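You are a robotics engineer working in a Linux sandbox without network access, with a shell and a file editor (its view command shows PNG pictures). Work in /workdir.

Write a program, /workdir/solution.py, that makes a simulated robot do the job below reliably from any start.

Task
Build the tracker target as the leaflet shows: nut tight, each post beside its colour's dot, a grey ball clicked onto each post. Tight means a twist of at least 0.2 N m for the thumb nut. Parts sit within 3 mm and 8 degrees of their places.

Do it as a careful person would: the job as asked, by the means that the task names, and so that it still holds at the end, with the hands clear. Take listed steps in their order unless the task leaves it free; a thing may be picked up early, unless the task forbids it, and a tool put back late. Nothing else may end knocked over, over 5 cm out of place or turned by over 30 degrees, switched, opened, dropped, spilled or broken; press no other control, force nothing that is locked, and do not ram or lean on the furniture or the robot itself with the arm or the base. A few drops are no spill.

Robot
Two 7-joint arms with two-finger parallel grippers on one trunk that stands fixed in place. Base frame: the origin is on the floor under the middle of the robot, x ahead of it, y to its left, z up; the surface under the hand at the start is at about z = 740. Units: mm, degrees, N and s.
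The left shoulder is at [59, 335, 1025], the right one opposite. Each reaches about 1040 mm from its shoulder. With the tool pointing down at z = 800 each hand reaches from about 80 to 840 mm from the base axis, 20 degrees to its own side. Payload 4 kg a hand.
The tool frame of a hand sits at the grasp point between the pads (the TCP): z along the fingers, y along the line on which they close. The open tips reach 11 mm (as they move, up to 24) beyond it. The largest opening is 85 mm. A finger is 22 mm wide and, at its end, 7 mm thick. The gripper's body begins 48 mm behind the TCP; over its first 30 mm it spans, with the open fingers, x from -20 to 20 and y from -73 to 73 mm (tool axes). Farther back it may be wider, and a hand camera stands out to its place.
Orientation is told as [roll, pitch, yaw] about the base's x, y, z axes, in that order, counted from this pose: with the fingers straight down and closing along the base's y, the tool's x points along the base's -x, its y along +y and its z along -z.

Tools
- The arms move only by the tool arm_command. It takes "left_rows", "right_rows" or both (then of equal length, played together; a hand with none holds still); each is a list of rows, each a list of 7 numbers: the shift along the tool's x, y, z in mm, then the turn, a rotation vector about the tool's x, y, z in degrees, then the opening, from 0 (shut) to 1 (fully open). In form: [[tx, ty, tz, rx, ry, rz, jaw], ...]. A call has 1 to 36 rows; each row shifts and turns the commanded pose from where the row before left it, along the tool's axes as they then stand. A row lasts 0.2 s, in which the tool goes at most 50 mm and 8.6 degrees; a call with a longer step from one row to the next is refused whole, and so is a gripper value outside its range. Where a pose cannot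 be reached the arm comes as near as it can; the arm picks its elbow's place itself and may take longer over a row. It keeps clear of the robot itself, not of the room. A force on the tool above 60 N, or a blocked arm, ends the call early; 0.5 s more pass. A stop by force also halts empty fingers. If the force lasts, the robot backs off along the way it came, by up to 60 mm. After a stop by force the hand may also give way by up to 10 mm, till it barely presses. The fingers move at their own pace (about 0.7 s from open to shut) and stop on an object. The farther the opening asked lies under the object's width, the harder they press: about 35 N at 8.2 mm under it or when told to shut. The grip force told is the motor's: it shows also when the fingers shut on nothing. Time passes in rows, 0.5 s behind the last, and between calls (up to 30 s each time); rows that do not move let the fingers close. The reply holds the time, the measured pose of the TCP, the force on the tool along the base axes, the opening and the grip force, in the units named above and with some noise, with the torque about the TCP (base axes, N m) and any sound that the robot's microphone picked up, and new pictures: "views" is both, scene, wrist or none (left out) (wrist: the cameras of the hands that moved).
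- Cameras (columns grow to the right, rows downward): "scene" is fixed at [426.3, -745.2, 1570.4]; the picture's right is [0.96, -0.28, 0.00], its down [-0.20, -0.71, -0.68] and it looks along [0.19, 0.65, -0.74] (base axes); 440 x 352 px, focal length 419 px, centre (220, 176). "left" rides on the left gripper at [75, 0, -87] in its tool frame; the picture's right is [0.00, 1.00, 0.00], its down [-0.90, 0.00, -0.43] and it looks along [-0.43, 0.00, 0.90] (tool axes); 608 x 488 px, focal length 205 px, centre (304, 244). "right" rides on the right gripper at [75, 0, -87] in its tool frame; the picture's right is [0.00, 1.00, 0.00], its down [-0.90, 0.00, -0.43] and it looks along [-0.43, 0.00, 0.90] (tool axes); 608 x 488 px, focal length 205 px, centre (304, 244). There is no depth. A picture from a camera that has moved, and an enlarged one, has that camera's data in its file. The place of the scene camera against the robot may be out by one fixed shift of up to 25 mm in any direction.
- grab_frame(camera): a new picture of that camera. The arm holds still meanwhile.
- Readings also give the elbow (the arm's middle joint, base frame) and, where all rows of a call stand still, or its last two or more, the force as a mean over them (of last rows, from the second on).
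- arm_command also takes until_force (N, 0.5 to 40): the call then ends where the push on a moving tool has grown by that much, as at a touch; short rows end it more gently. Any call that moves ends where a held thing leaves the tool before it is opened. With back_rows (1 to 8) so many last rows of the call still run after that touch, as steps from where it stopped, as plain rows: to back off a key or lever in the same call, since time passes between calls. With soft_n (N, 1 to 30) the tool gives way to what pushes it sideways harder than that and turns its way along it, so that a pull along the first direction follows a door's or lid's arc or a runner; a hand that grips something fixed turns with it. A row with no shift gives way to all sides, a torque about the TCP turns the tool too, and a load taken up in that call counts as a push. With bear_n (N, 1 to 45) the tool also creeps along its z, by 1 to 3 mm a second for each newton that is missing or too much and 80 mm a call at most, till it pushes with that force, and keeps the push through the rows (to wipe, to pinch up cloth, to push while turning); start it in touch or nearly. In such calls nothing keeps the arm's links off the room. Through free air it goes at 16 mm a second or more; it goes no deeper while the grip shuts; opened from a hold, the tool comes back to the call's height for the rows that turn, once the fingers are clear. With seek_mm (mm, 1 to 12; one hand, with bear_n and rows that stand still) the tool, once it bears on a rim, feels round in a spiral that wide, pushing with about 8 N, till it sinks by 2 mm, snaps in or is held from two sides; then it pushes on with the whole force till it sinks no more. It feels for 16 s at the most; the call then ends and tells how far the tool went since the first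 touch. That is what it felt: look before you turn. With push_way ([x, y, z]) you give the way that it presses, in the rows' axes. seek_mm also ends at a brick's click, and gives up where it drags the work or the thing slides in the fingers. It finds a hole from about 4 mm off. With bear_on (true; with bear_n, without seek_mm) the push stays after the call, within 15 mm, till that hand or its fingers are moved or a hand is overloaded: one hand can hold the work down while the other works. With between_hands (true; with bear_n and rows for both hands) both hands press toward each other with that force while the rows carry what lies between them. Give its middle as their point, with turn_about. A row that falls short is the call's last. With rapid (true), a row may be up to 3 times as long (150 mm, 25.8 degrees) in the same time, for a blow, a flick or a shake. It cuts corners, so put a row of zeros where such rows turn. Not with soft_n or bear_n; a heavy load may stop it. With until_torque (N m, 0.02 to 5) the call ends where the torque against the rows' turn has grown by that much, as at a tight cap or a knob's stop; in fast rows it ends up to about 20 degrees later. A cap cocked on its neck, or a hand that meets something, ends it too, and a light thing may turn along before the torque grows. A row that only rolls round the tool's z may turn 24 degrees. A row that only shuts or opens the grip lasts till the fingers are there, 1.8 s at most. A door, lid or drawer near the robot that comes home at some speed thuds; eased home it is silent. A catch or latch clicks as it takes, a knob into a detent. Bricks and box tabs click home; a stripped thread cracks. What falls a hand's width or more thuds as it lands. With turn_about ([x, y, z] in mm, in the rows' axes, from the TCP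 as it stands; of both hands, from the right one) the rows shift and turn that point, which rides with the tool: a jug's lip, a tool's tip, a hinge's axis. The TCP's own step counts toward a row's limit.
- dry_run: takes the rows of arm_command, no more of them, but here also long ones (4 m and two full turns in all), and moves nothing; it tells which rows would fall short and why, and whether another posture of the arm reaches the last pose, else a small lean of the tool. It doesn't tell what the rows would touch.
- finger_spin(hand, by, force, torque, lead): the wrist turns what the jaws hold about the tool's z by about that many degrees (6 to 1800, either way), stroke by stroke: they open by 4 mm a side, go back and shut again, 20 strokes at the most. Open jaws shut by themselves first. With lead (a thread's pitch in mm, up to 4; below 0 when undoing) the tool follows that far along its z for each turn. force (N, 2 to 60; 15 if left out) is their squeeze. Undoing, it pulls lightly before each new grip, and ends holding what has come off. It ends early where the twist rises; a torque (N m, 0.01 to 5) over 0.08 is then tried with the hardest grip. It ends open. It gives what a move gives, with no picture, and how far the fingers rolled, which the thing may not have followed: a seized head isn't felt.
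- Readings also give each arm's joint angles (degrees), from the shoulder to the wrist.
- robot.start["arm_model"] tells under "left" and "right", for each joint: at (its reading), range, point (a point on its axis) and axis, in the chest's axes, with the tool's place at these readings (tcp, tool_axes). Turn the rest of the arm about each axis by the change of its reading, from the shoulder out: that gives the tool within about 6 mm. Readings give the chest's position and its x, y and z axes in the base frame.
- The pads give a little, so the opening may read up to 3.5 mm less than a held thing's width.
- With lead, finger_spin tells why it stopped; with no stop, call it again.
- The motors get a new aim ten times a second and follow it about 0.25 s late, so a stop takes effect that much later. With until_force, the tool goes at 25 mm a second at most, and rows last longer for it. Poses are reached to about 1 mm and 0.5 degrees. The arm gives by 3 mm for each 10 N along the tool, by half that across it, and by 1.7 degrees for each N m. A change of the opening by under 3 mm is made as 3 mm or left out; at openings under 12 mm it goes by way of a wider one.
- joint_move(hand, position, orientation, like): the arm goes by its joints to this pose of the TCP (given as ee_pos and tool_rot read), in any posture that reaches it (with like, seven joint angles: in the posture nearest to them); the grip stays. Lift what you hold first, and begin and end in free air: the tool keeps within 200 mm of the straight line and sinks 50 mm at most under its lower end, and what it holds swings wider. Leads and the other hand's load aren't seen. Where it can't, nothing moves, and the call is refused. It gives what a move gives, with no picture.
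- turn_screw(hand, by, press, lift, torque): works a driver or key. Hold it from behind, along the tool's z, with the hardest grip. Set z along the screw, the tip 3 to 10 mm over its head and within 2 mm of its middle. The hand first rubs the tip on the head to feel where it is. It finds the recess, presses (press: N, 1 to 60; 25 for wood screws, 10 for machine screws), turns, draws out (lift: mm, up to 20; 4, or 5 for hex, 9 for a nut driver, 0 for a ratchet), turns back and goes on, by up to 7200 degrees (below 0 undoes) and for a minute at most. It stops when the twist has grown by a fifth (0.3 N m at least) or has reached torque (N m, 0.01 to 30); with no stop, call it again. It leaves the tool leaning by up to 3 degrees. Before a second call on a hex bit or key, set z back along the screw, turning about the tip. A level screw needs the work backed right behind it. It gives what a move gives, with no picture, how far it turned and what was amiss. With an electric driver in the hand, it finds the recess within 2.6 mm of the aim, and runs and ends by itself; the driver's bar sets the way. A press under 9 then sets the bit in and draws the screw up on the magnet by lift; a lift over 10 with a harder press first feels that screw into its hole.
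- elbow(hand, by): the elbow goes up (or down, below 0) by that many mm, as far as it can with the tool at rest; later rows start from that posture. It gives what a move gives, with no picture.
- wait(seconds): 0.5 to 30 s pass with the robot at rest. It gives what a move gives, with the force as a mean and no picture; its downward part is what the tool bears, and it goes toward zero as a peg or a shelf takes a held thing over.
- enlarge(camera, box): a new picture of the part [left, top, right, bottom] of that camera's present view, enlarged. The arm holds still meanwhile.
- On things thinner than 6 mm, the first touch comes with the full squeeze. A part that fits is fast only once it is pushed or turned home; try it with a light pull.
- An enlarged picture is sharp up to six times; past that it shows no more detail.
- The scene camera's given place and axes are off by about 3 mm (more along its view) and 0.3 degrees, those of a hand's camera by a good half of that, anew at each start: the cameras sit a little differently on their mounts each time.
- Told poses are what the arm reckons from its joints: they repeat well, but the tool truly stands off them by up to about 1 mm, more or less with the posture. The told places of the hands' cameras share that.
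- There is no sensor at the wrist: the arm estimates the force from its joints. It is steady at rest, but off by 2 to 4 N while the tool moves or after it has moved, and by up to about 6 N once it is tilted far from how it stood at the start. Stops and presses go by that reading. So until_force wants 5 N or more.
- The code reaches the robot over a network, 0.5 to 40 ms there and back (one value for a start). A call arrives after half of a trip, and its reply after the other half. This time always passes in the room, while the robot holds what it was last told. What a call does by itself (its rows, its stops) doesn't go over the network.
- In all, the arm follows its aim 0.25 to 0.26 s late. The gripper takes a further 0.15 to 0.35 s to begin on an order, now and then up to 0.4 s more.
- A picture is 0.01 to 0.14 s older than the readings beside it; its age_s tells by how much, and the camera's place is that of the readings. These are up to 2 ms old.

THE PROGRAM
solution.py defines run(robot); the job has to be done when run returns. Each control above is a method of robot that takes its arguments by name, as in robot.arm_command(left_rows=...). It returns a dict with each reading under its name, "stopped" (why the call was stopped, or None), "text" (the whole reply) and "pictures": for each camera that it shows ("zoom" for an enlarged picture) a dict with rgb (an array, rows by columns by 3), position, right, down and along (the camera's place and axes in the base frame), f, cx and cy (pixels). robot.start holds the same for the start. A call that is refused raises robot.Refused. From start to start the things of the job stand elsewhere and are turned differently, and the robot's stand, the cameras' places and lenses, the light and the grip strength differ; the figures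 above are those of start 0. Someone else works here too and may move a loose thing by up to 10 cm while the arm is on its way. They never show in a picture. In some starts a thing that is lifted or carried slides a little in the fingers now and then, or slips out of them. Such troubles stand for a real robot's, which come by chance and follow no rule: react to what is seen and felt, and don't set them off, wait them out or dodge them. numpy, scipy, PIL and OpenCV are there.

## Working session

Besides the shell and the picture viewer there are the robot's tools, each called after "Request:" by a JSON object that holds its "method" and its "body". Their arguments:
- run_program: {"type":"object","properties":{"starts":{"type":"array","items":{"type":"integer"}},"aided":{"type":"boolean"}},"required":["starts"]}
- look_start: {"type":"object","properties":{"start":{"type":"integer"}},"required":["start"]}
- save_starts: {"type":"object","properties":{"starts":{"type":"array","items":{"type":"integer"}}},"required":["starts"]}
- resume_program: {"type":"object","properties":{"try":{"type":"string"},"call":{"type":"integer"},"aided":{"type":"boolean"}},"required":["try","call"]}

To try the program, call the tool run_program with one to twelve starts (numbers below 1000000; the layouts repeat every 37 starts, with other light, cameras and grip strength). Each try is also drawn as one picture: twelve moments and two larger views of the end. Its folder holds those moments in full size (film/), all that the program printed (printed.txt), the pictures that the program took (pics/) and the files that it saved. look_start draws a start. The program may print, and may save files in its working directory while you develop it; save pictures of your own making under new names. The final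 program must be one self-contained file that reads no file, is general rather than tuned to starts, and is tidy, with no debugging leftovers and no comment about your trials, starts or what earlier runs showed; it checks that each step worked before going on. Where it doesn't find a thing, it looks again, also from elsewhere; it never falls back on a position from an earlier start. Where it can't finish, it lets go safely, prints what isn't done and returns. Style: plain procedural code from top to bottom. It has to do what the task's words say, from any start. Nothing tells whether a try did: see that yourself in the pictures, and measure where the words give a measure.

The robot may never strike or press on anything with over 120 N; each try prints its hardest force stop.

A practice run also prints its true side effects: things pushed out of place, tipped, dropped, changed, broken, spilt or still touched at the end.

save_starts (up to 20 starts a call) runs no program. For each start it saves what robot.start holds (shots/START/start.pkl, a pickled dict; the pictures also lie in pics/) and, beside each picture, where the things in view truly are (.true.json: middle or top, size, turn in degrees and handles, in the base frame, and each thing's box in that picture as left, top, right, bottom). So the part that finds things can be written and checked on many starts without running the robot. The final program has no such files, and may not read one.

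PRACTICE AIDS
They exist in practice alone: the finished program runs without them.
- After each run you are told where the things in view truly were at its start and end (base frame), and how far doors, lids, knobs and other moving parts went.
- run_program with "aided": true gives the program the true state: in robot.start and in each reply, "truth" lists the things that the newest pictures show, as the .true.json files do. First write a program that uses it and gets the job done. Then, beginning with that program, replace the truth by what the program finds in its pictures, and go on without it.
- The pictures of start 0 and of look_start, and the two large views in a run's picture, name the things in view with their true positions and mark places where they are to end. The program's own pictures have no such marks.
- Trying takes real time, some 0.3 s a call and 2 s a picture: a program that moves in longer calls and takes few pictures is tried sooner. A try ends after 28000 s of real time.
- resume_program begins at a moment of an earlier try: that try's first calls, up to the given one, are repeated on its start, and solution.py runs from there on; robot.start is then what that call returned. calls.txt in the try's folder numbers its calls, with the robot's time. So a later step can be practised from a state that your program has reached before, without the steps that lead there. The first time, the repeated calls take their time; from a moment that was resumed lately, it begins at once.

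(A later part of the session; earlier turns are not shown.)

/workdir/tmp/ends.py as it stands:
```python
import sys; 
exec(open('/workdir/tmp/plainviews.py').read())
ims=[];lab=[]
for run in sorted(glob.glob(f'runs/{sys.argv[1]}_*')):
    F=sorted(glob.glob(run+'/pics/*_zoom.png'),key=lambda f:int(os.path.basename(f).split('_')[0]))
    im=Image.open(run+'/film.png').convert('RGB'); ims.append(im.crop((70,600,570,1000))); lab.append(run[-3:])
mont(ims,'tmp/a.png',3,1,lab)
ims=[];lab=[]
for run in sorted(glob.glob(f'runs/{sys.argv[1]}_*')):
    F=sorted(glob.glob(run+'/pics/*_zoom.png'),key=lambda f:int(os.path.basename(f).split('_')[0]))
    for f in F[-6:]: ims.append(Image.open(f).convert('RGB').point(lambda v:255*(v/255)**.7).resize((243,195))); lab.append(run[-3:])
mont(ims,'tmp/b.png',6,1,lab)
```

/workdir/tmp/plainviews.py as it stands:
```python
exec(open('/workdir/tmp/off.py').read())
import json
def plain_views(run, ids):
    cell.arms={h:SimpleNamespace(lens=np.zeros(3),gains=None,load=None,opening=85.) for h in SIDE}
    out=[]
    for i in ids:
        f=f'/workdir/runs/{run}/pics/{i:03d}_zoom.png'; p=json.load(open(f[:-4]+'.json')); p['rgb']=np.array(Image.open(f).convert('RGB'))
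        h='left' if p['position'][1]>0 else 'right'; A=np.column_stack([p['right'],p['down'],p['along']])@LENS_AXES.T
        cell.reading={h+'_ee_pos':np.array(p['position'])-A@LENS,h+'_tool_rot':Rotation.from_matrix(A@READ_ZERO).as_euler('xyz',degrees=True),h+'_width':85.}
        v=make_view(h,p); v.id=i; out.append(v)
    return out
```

View /workdir/tmp/b.png

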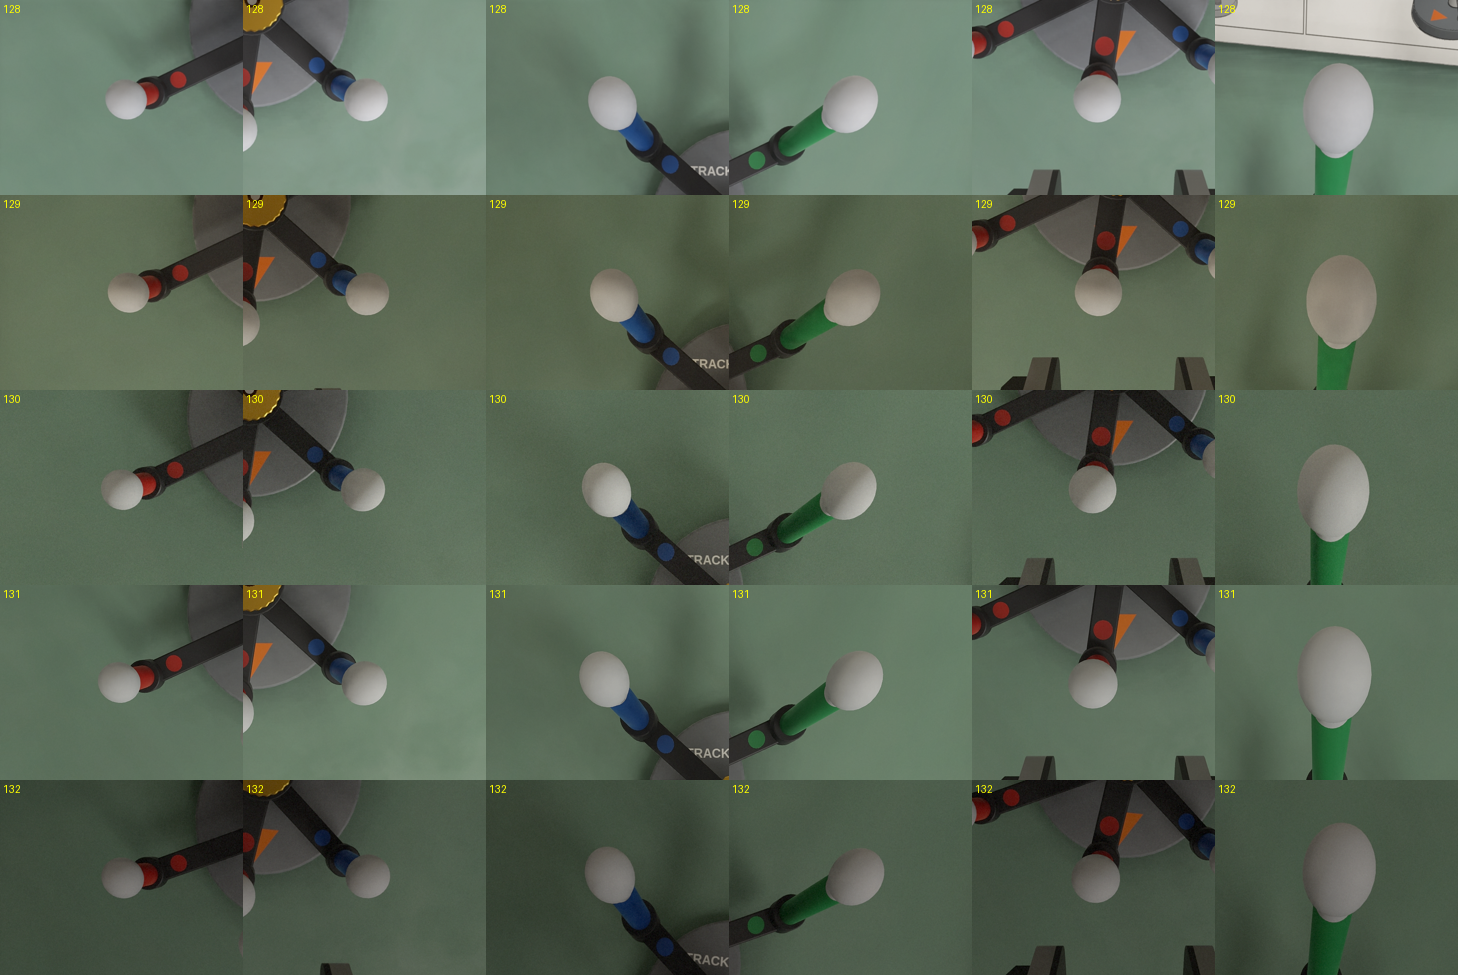

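Request:
{"method": "run_program", "body": {"starts": [133,134,135,136,137]}}

```text
start 133: the program ran to its end; ended at 1094 s after 486 calls; force stops 0; side effects: none; picture: runs/067_start133/film.png
truly, at the start (base frame, mm): short spacer middle [456.0, 144.0, 750.0], turned 44.0 degrees; four-armed star middle [725.0, 189.0, 748.0], turned 164.0 degrees; long spacer middle [709.0, -149.0, 755.0], turned -129.0 degrees; two-armed bar middle [698.0, 10.0, 748.0], turned 11.0 degrees; long post middle [587.0, 205.0, 784.0], turned -90.0 degrees; medium post middle [533.0, 155.0, 774.0], turned -90.0 degrees; short post middle [400.0, 33.0, 760.0], turned 154.0 degrees; medium post middle [587.0, 155.0, 774.0], turned -90.0 degrees; long post middle [587.0, 105.0, 784.0], turned -90.0 degrees; short post middle [432.0, 218.0, 760.0], turned 9.0 degrees; thumb nut middle [588.0, -269.0, 747.0], turned 20.0 degrees; marker ball middle [406.0, -282.0, 752.0], turned -150.0 degrees; marker ball middle [524.0, -320.0, 752.0], turned -43.0 degrees; marker ball middle [356.0, -447.0, 752.0], turned 18.0 degrees; marker ball middle [629.0, -319.0, 752.0], turned -74.0 degrees; marker ball middle [552.0, -403.0, 760.0], turned -16.0 degrees
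truly, at the end (base frame, mm): short spacer middle [574.0, -145.0, 766.0], turned -2.0 degrees; four-armed star middle [577.0, -143.0, 784.0], turned -91.0 degrees; long spacer middle [575.0, -144.0, 807.0], turned -174.0 degrees; two-armed bar middle [578.0, -144.0, 830.0], turned -91.0 degrees; long post middle [609.0, -220.0, 820.0], turned -121.0 degrees; medium post middle [622.0, -90.0, 810.0], turned -105.0 degrees; short post middle [540.0, -66.0, 800.0], turned 139.0 degrees; medium post middle [532.0, -194.0, 810.0], turned -135.0 degrees; long post middle [632.0, -151.0, 866.0], turned -121.0 degrees; short post middle [523.0, -136.0, 846.0], turned -22.0 degrees; thumb nut middle [575.0, -145.0, 845.0], turned -40.0 degrees; marker ball middle [523.0, -136.0, 873.0], turned -136.0 degrees; marker ball middle [609.0, -220.0, 867.0], turned -29.0 degrees; marker ball middle [632.0, -151.0, 913.0], turned 47.0 degrees; marker ball middle [622.0, -90.0, 847.0], turned -30.0 degrees; marker ball middle [540.0, -66.0, 827.0], turned 28.0 degrees
The tracker target is built.

start 134: the program ran to its end; ended at 1236 s after 536 calls; force stops 0; side effects: none; picture: runs/067_start134/film.png
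truly, at the start (base frame, mm): short spacer middle [572.0, 63.0, 750.0], turned -39.0 degrees; four-armed star middle [856.0, 121.0, 748.0], turned 23.0 degrees; long spacer middle [643.0, -556.0, 755.0], turned 43.0 degrees; two-armed bar middle [450.0, -197.0, 748.0], turned 110.0 degrees; long post middle [637.0, 255.0, 784.0], turned -90.0 degrees; medium post middle [583.0, 205.0, 774.0], turned -90.0 degrees; short post middle [352.0, 18.0, 760.0], turned 9.0 degrees; medium post middle [637.0, 205.0, 774.0], turned -90.0 degrees; long post middle [637.0, 155.0, 784.0], turned -90.0 degrees; short post middle [401.0, 231.0, 760.0], turned 38.0 degrees; thumb nut middle [546.0, -194.0, 747.0], turned 79.0 degrees; marker ball middle [526.0, -310.0, 752.0], turned -159.0 degrees; marker ball middle [470.0, -272.0, 752.0], turned -139.0 degrees; marker ball middle [508.0, -369.0, 752.0], turned 28.0 degrees; marker ball middle [600.0, -273.0, 752.0], turned -107.0 degrees; marker ball middle [618.0, -370.0, 760.0], turned -138.0 degrees
truly, at the end (base frame, mm): short spacer middle [625.0, -95.0, 766.0], turned -55.0 degrees; four-armed star middle [627.0, -93.0, 784.0], turned -91.0 degrees; long spacer middle [625.0, -94.0, 807.0], turned 67.0 degrees; two-armed bar middle [628.0, -94.0, 830.0], turned -90.0 degrees; long post middle [683.0, -100.0, 866.0], turned -106.0 degrees; medium post middle [582.0, -145.0, 810.0], turned -121.0 degrees; short post middle [590.0, -16.0, 800.0], turned 24.0 degrees; medium post middle [672.0, -40.0, 810.0], turned -60.0 degrees; long post middle [659.0, -169.0, 820.0], turned -121.0 degrees; short post middle [573.0, -87.0, 846.0], turned 6.0 degrees; thumb nut middle [625.0, -95.0, 845.0], turned 68.0 degrees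; marker ball middle [573.0, -87.0, 873.0], turned -132.0 degrees; marker ball middle [683.0, -100.0, 913.0], turned -140.0 degrees; marker ball middle [582.0, -145.0, 847.0], turned 42.0 degrees; marker ball middle [659.0, -169.0, 867.0], turned -92.0 degrees; marker ball middle [590.0, -16.0, 827.0], turned -107.0 degrees
star on the stem: the star seems to have left its place
The tracker target is built.

start 135: the program ran to its end; ended at 1070 s after 475 calls; force stops 0; side effects: none; picture: runs/067_start135/film.png
truly, at the start (base frame, mm): short spacer middle [712.0, 66.0, 750.0], turned -79.0 degrees; four-armed star middle [726.0, 254.0, 748.0], turned 20.0 degrees; long spacer middle [627.0, -96.0, 755.0], turned -39.0 degrees; two-armed bar middle [453.0, -69.0, 748.0], turned -177.0 degrees; long post middle [587.0, 355.0, 784.0], turned -90.0 degrees; medium post middle [533.0, 305.0, 774.0], turned -90.0 degrees; short post middle [401.0, 264.0, 760.0], turned 42.0 degrees; medium post middle [587.0, 305.0, 774.0], turned -90.0 degrees; long post middle [587.0, 255.0, 784.0], turned -90.0 degrees; short post middle [381.0, 356.0, 760.0], turned 150.0 degrees; thumb nut middle [701.0, 21.0, 747.0], turned -13.0 degrees; marker ball middle [476.0, -186.0, 752.0], turned 32.0 degrees; marker ball middle [456.0, -332.0, 752.0], turned 135.0 degrees; marker ball middle [476.0, -419.0, 752.0], turned -162.0 degrees; marker ball middle [587.0, -245.0, 760.0], turned -90.0 degrees; marker ball middle [515.0, -310.0, 760.0], turned 122.0 degrees
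truly, at the end (base frame, mm): short spacer middle [575.0, 6.0, 766.0], turned -67.0 degrees; four-armed star middle [577.0, 7.0, 784.0], turned -92.0 degrees; long spacer middle [575.0, 5.0, 807.0], turned 5.0 degrees; two-armed bar middle [578.0, 5.0, 830.0], turned -92.0 degrees; long post middle [607.0, -70.0, 820.0], turned -122.0 degrees; medium post middle [623.0, 59.0, 810.0], turned -122.0 degrees; short post middle [523.0, 13.0, 846.0], turned 25.0 degrees; medium post middle [531.0, -44.0, 810.0], turned -76.0 degrees; long post middle [632.0, -2.0, 866.0], turned -107.0 degrees; short post middle [541.0, 85.0, 800.0], turned 119.0 degrees; thumb nut middle [575.0, 5.0, 845.0], turned -147.0 degrees; marker ball middle [623.0, 59.0, 847.0], turned 44.0 degrees; marker ball middle [632.0, -2.0, 913.0], turned 163.0 degrees; marker ball middle [531.0, -44.0, 847.0], turned -118.0 degrees; marker ball middle [541.0, 85.0, 827.0], turned -61.0 degrees; marker ball middle [523.0, 13.0, 873.0], turned 165.0 degrees
The tracker target is built.

start 136: the program ran to its end; ended at 1243 s after 550 calls; force stops 0; side effects: none; picture: runs/067_start136/film.png
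truly, at the start (base frame, mm): short spacer middle [473.0, -50.0, 750.0], turned 85.0 degrees; four-armed star middle [762.0, 280.0, 748.0], turned -109.0 degrees; long spacer middle [579.0, -445.0, 755.0], turned 176.0 degrees; two-armed bar middle [657.0, -142.0, 748.0], turned -156.0 degrees; long post middle [587.0, 355.0, 784.0], turned -90.0 degrees; medium post middle [533.0, 305.0, 774.0], turned -90.0 degrees; short post middle [335.0, 179.0, 760.0], turned -5.0 degrees; medium post middle [587.0, 305.0, 774.0], turned -90.0 degrees; long post middle [587.0, 255.0, 784.0], turned -90.0 degrees; short post middle [362.0, 271.0, 760.0], turned 119.0 degrees; thumb nut middle [520.0, -146.0, 747.0], turned 51.0 degrees; marker ball middle [361.0, -174.0, 752.0], turned -159.0 degrees; marker ball middle [438.0, -198.0, 752.0], turned -88.0 degrees; marker ball middle [448.0, -320.0, 748.0], turned -119.0 degrees; marker ball middle [581.0, -93.0, 752.0], turned 78.0 degrees; marker ball middle [548.0, -246.0, 760.0], turned 7.0 degrees
truly, at the end (base frame, mm): short spacer middle [575.0, 6.0, 766.0], turned 84.0 degrees; four-armed star middle [577.0, 7.0, 784.0], turned -91.0 degrees; two-armed bar middle [578.0, 5.0, 830.0], turned -91.0 degrees; long post middle [633.0, -1.0, 866.0], turned -121.0 degrees; medium post middle [623.0, 60.0, 810.0], turned -121.0 degrees; short post middle [524.0, 13.0, 846.0], turned -21.0 degrees; medium post middle [532.0, -45.0, 810.0], turned -91.0 degrees; long post middle [609.0, -70.0, 820.0], turned -106.0 degrees; short post middle [541.0, 83.0, 800.0], turned 103.0 degrees; thumb nut middle [575.0, 5.0, 845.0], turned 23.0 degrees; marker ball middle [524.0, 13.0, 873.0], turned -131.0 degrees; marker ball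 middle [532.0, -45.0, 847.0], turned -75.0 degrees; marker ball middle [633.0, -1.0, 913.0], turned -77.0 degrees; marker ball middle [609.0, -70.0, 867.0], turned 106.0 degrees; marker ball middle [541.0, 83.0, 827.0], turned 35.0 degrees; marker ball middle [623.0, 60.0, 847.0], turned -153.0 degrees
The tracker target is built.

start 137: the program ran to its end; ended at 1327 s after 566 calls; force stops 0; side effects: none; picture: runs/067_start137/film.png
truly, at the start (base frame, mm): short spacer middle [600.0, 71.0, 750.0], turned 75.0 degrees; four-armed star middle [853.0, 238.0, 748.0], turned 118.0 degrees; long spacer middle [624.0, 15.0, 755.0], turned 30.0 degrees; two-armed bar middle [829.0, -82.0, 748.0], turned -61.0 degrees; long post middle [687.0, 255.0, 784.0], turned -90.0 degrees; medium post middle [633.0, 205.0, 774.0], turned -90.0 degrees; short post middle [606.0, 119.0, 760.0], turned -168.0 degrees; medium post middle [687.0, 205.0, 774.0], turned -90.0 degrees; long post middle [687.0, 155.0, 784.0], turned -90.0 degrees; short post middle [591.0, 218.0, 760.0], turned 104.0 degrees; thumb nut middle [753.0, -207.0, 747.0], turned 16.0 degrees; marker ball middle [438.0, -208.0, 752.0], turned -37.0 degrees; marker ball middle [593.0, -341.0, 752.0], turned -129.0 degrees; marker ball middle [469.0, -344.0, 752.0], turned -60.0 degrees; marker ball middle [526.0, -202.0, 752.0], turned -47.0 degrees; marker ball middle [652.0, -363.0, 760.0], turned -37.0 degrees
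truly, at the end (base frame, mm): short spacer middle [675.0, -95.0, 766.0], turned 44.0 degrees; four-armed star middle [677.0, -93.0, 784.0], turned -90.0 degrees; long spacer middle [675.0, -94.0, 807.0], turned 20.0 degrees; two-armed bar middle [678.0, -95.0, 830.0], turned -91.0 degrees; long post middle [709.0, -170.0, 820.0], turned -121.0 degrees; medium post middle [722.0, -40.0, 810.0], turned -108.0 degrees; short post middle [624.0, -87.0, 846.0], turned 175.0 degrees; medium post middle [632.0, -146.0, 810.0], turned -75.0 degrees; long post middle [733.0, -101.0, 866.0], turned -102.0 degrees; short post middle [639.0, -17.0, 800.0], turned 88.0 degrees; thumb nut middle [675.0, -95.0, 845.0], turned 4.0 degrees; marker ball middle [733.0, -101.0, 913.0], turned -3.0 degrees; marker ball middle [639.0, -17.0, 827.0], turned -102.0 degrees; marker ball middle [709.0, -170.0, 867.0], turned -49.0 degrees; marker ball middle [722.0, -40.0, 847.0], turned -55.0 degrees; marker ball middle [632.0, -146.0, 847.0], turned 55.0 degrees
star on the stem: the star is no longer between the fingers
The tracker target is built.
```

```bash
cd /workdir; python tmp/ends.py 067; md5sum solution.py tmp/sol_final4.py; grep -n "open(\|log(\|DBG\|truth\|pickle" solution.py; for d in runs/066_* runs/067_*; do echo $d $(grep -c finger_spin $d/calls.txt) "$(cat $d/printed.txt | tr '\n' '|')"; done
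```

```text
142d23b58c72c17d8b92494ba09b44d4  solution.py
142d23b58c72c17d8b92494ba09b44d4  tmp/sol_final4.py
370:                         * np.maximum(np.log(total / 1.15) / 0.65, 0)),
372:        "dark": lambda: -np.log(g),
373:        "black": lambda: -np.log(g) / 1.4 - 4 * np.maximum(greenness, 0),
375:        "any": lambda: np.stack([np.log(total), 10 * greenness, 3 * warmth], -1),
runs/066_start128 3 The tracker target is built.|
runs/066_start129 3 The tracker target is built.|
runs/066_start130 3 star on the stem: the star is no longer between the fingers|The tracker target is built.|
runs/066_start131 3 thumb nut tight: the thumb nut is no longer between the fingers|The tracker target is built.|
runs/066_start132 3 red post on the bar: the red post is no longer between the fingers|green post on the bar: the green post is no longer between the fingers|The tracker target is built.|
runs/067_start133 3 The tracker target is built.|
runs/067_start134 3 star on the stem: the star seems to have left its place|The tracker target is built.|
runs/067_start135 3 The tracker target is built.|
runs/067_start136 3 The tracker target is built.|
runs/067_start137 3 star on the stem: the star is no longer between the fingers|The tracker target is built.|
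```

View /workdir/tmp/b.png

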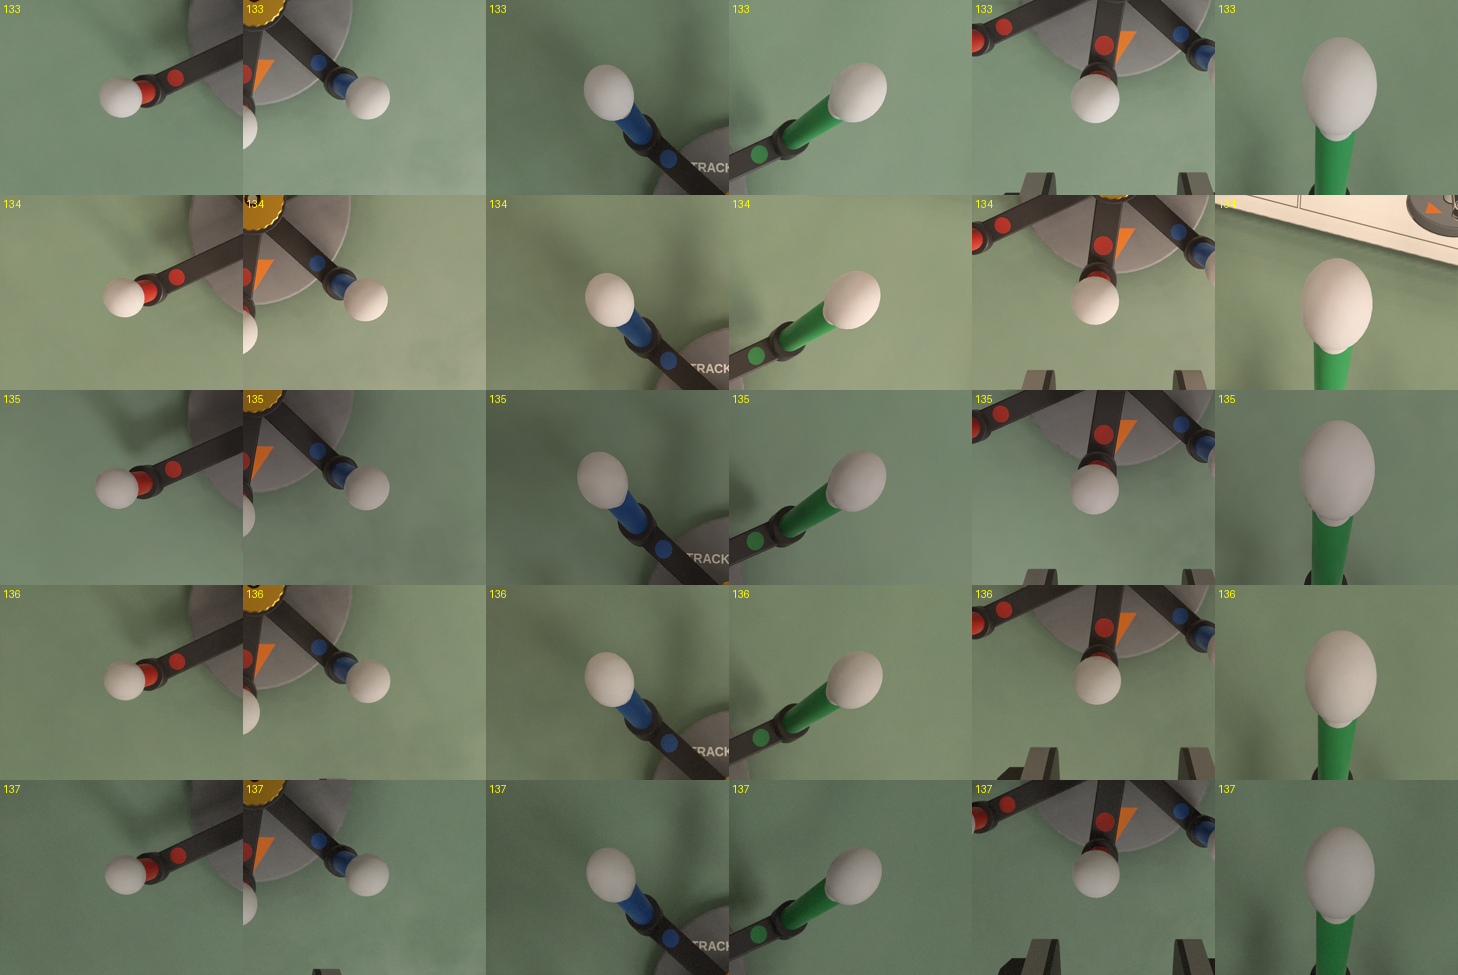

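View /workdir/runs/066_start132/film.png

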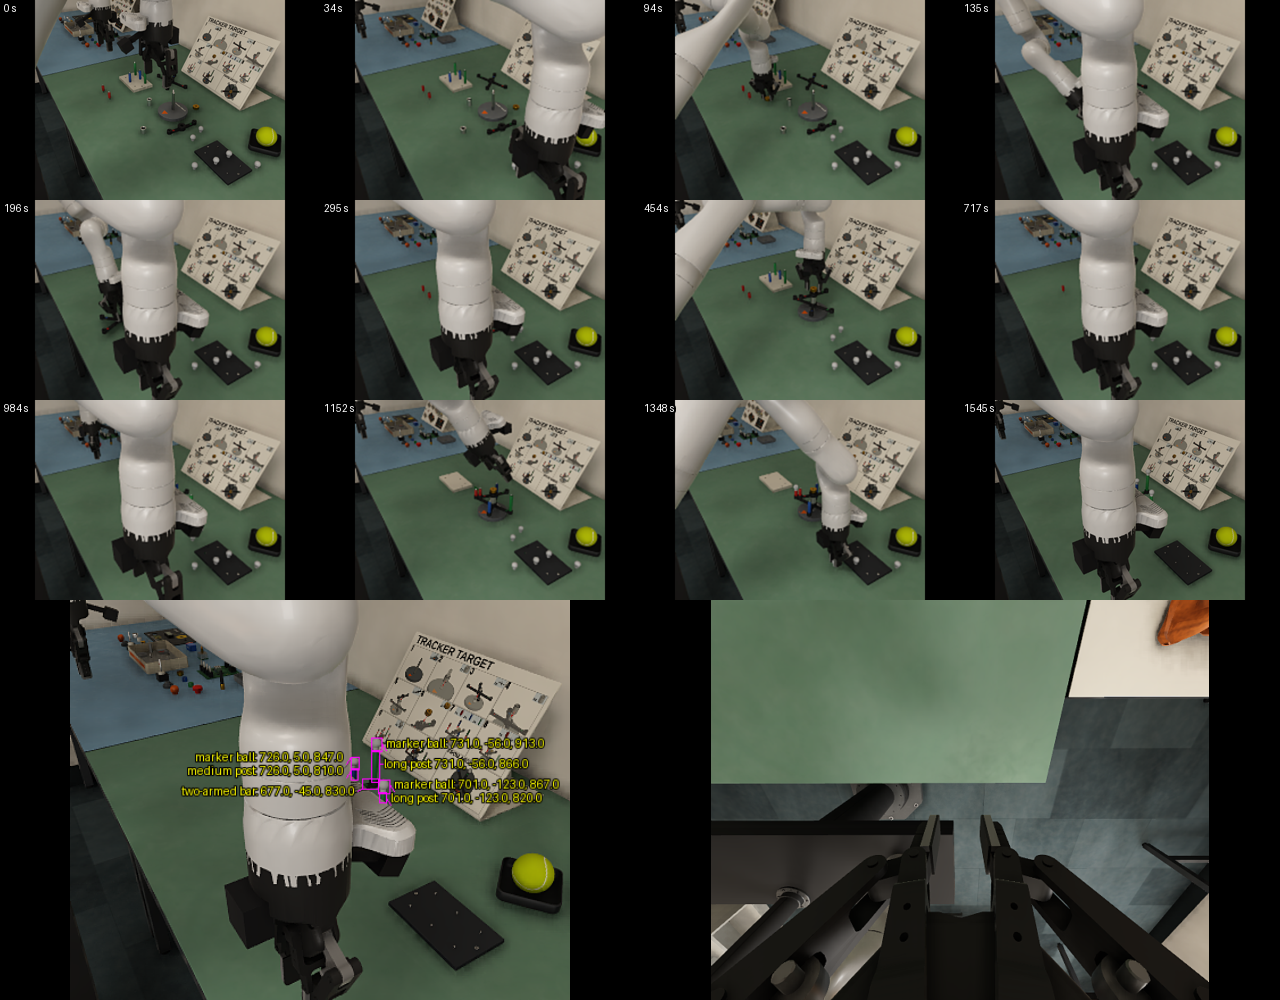

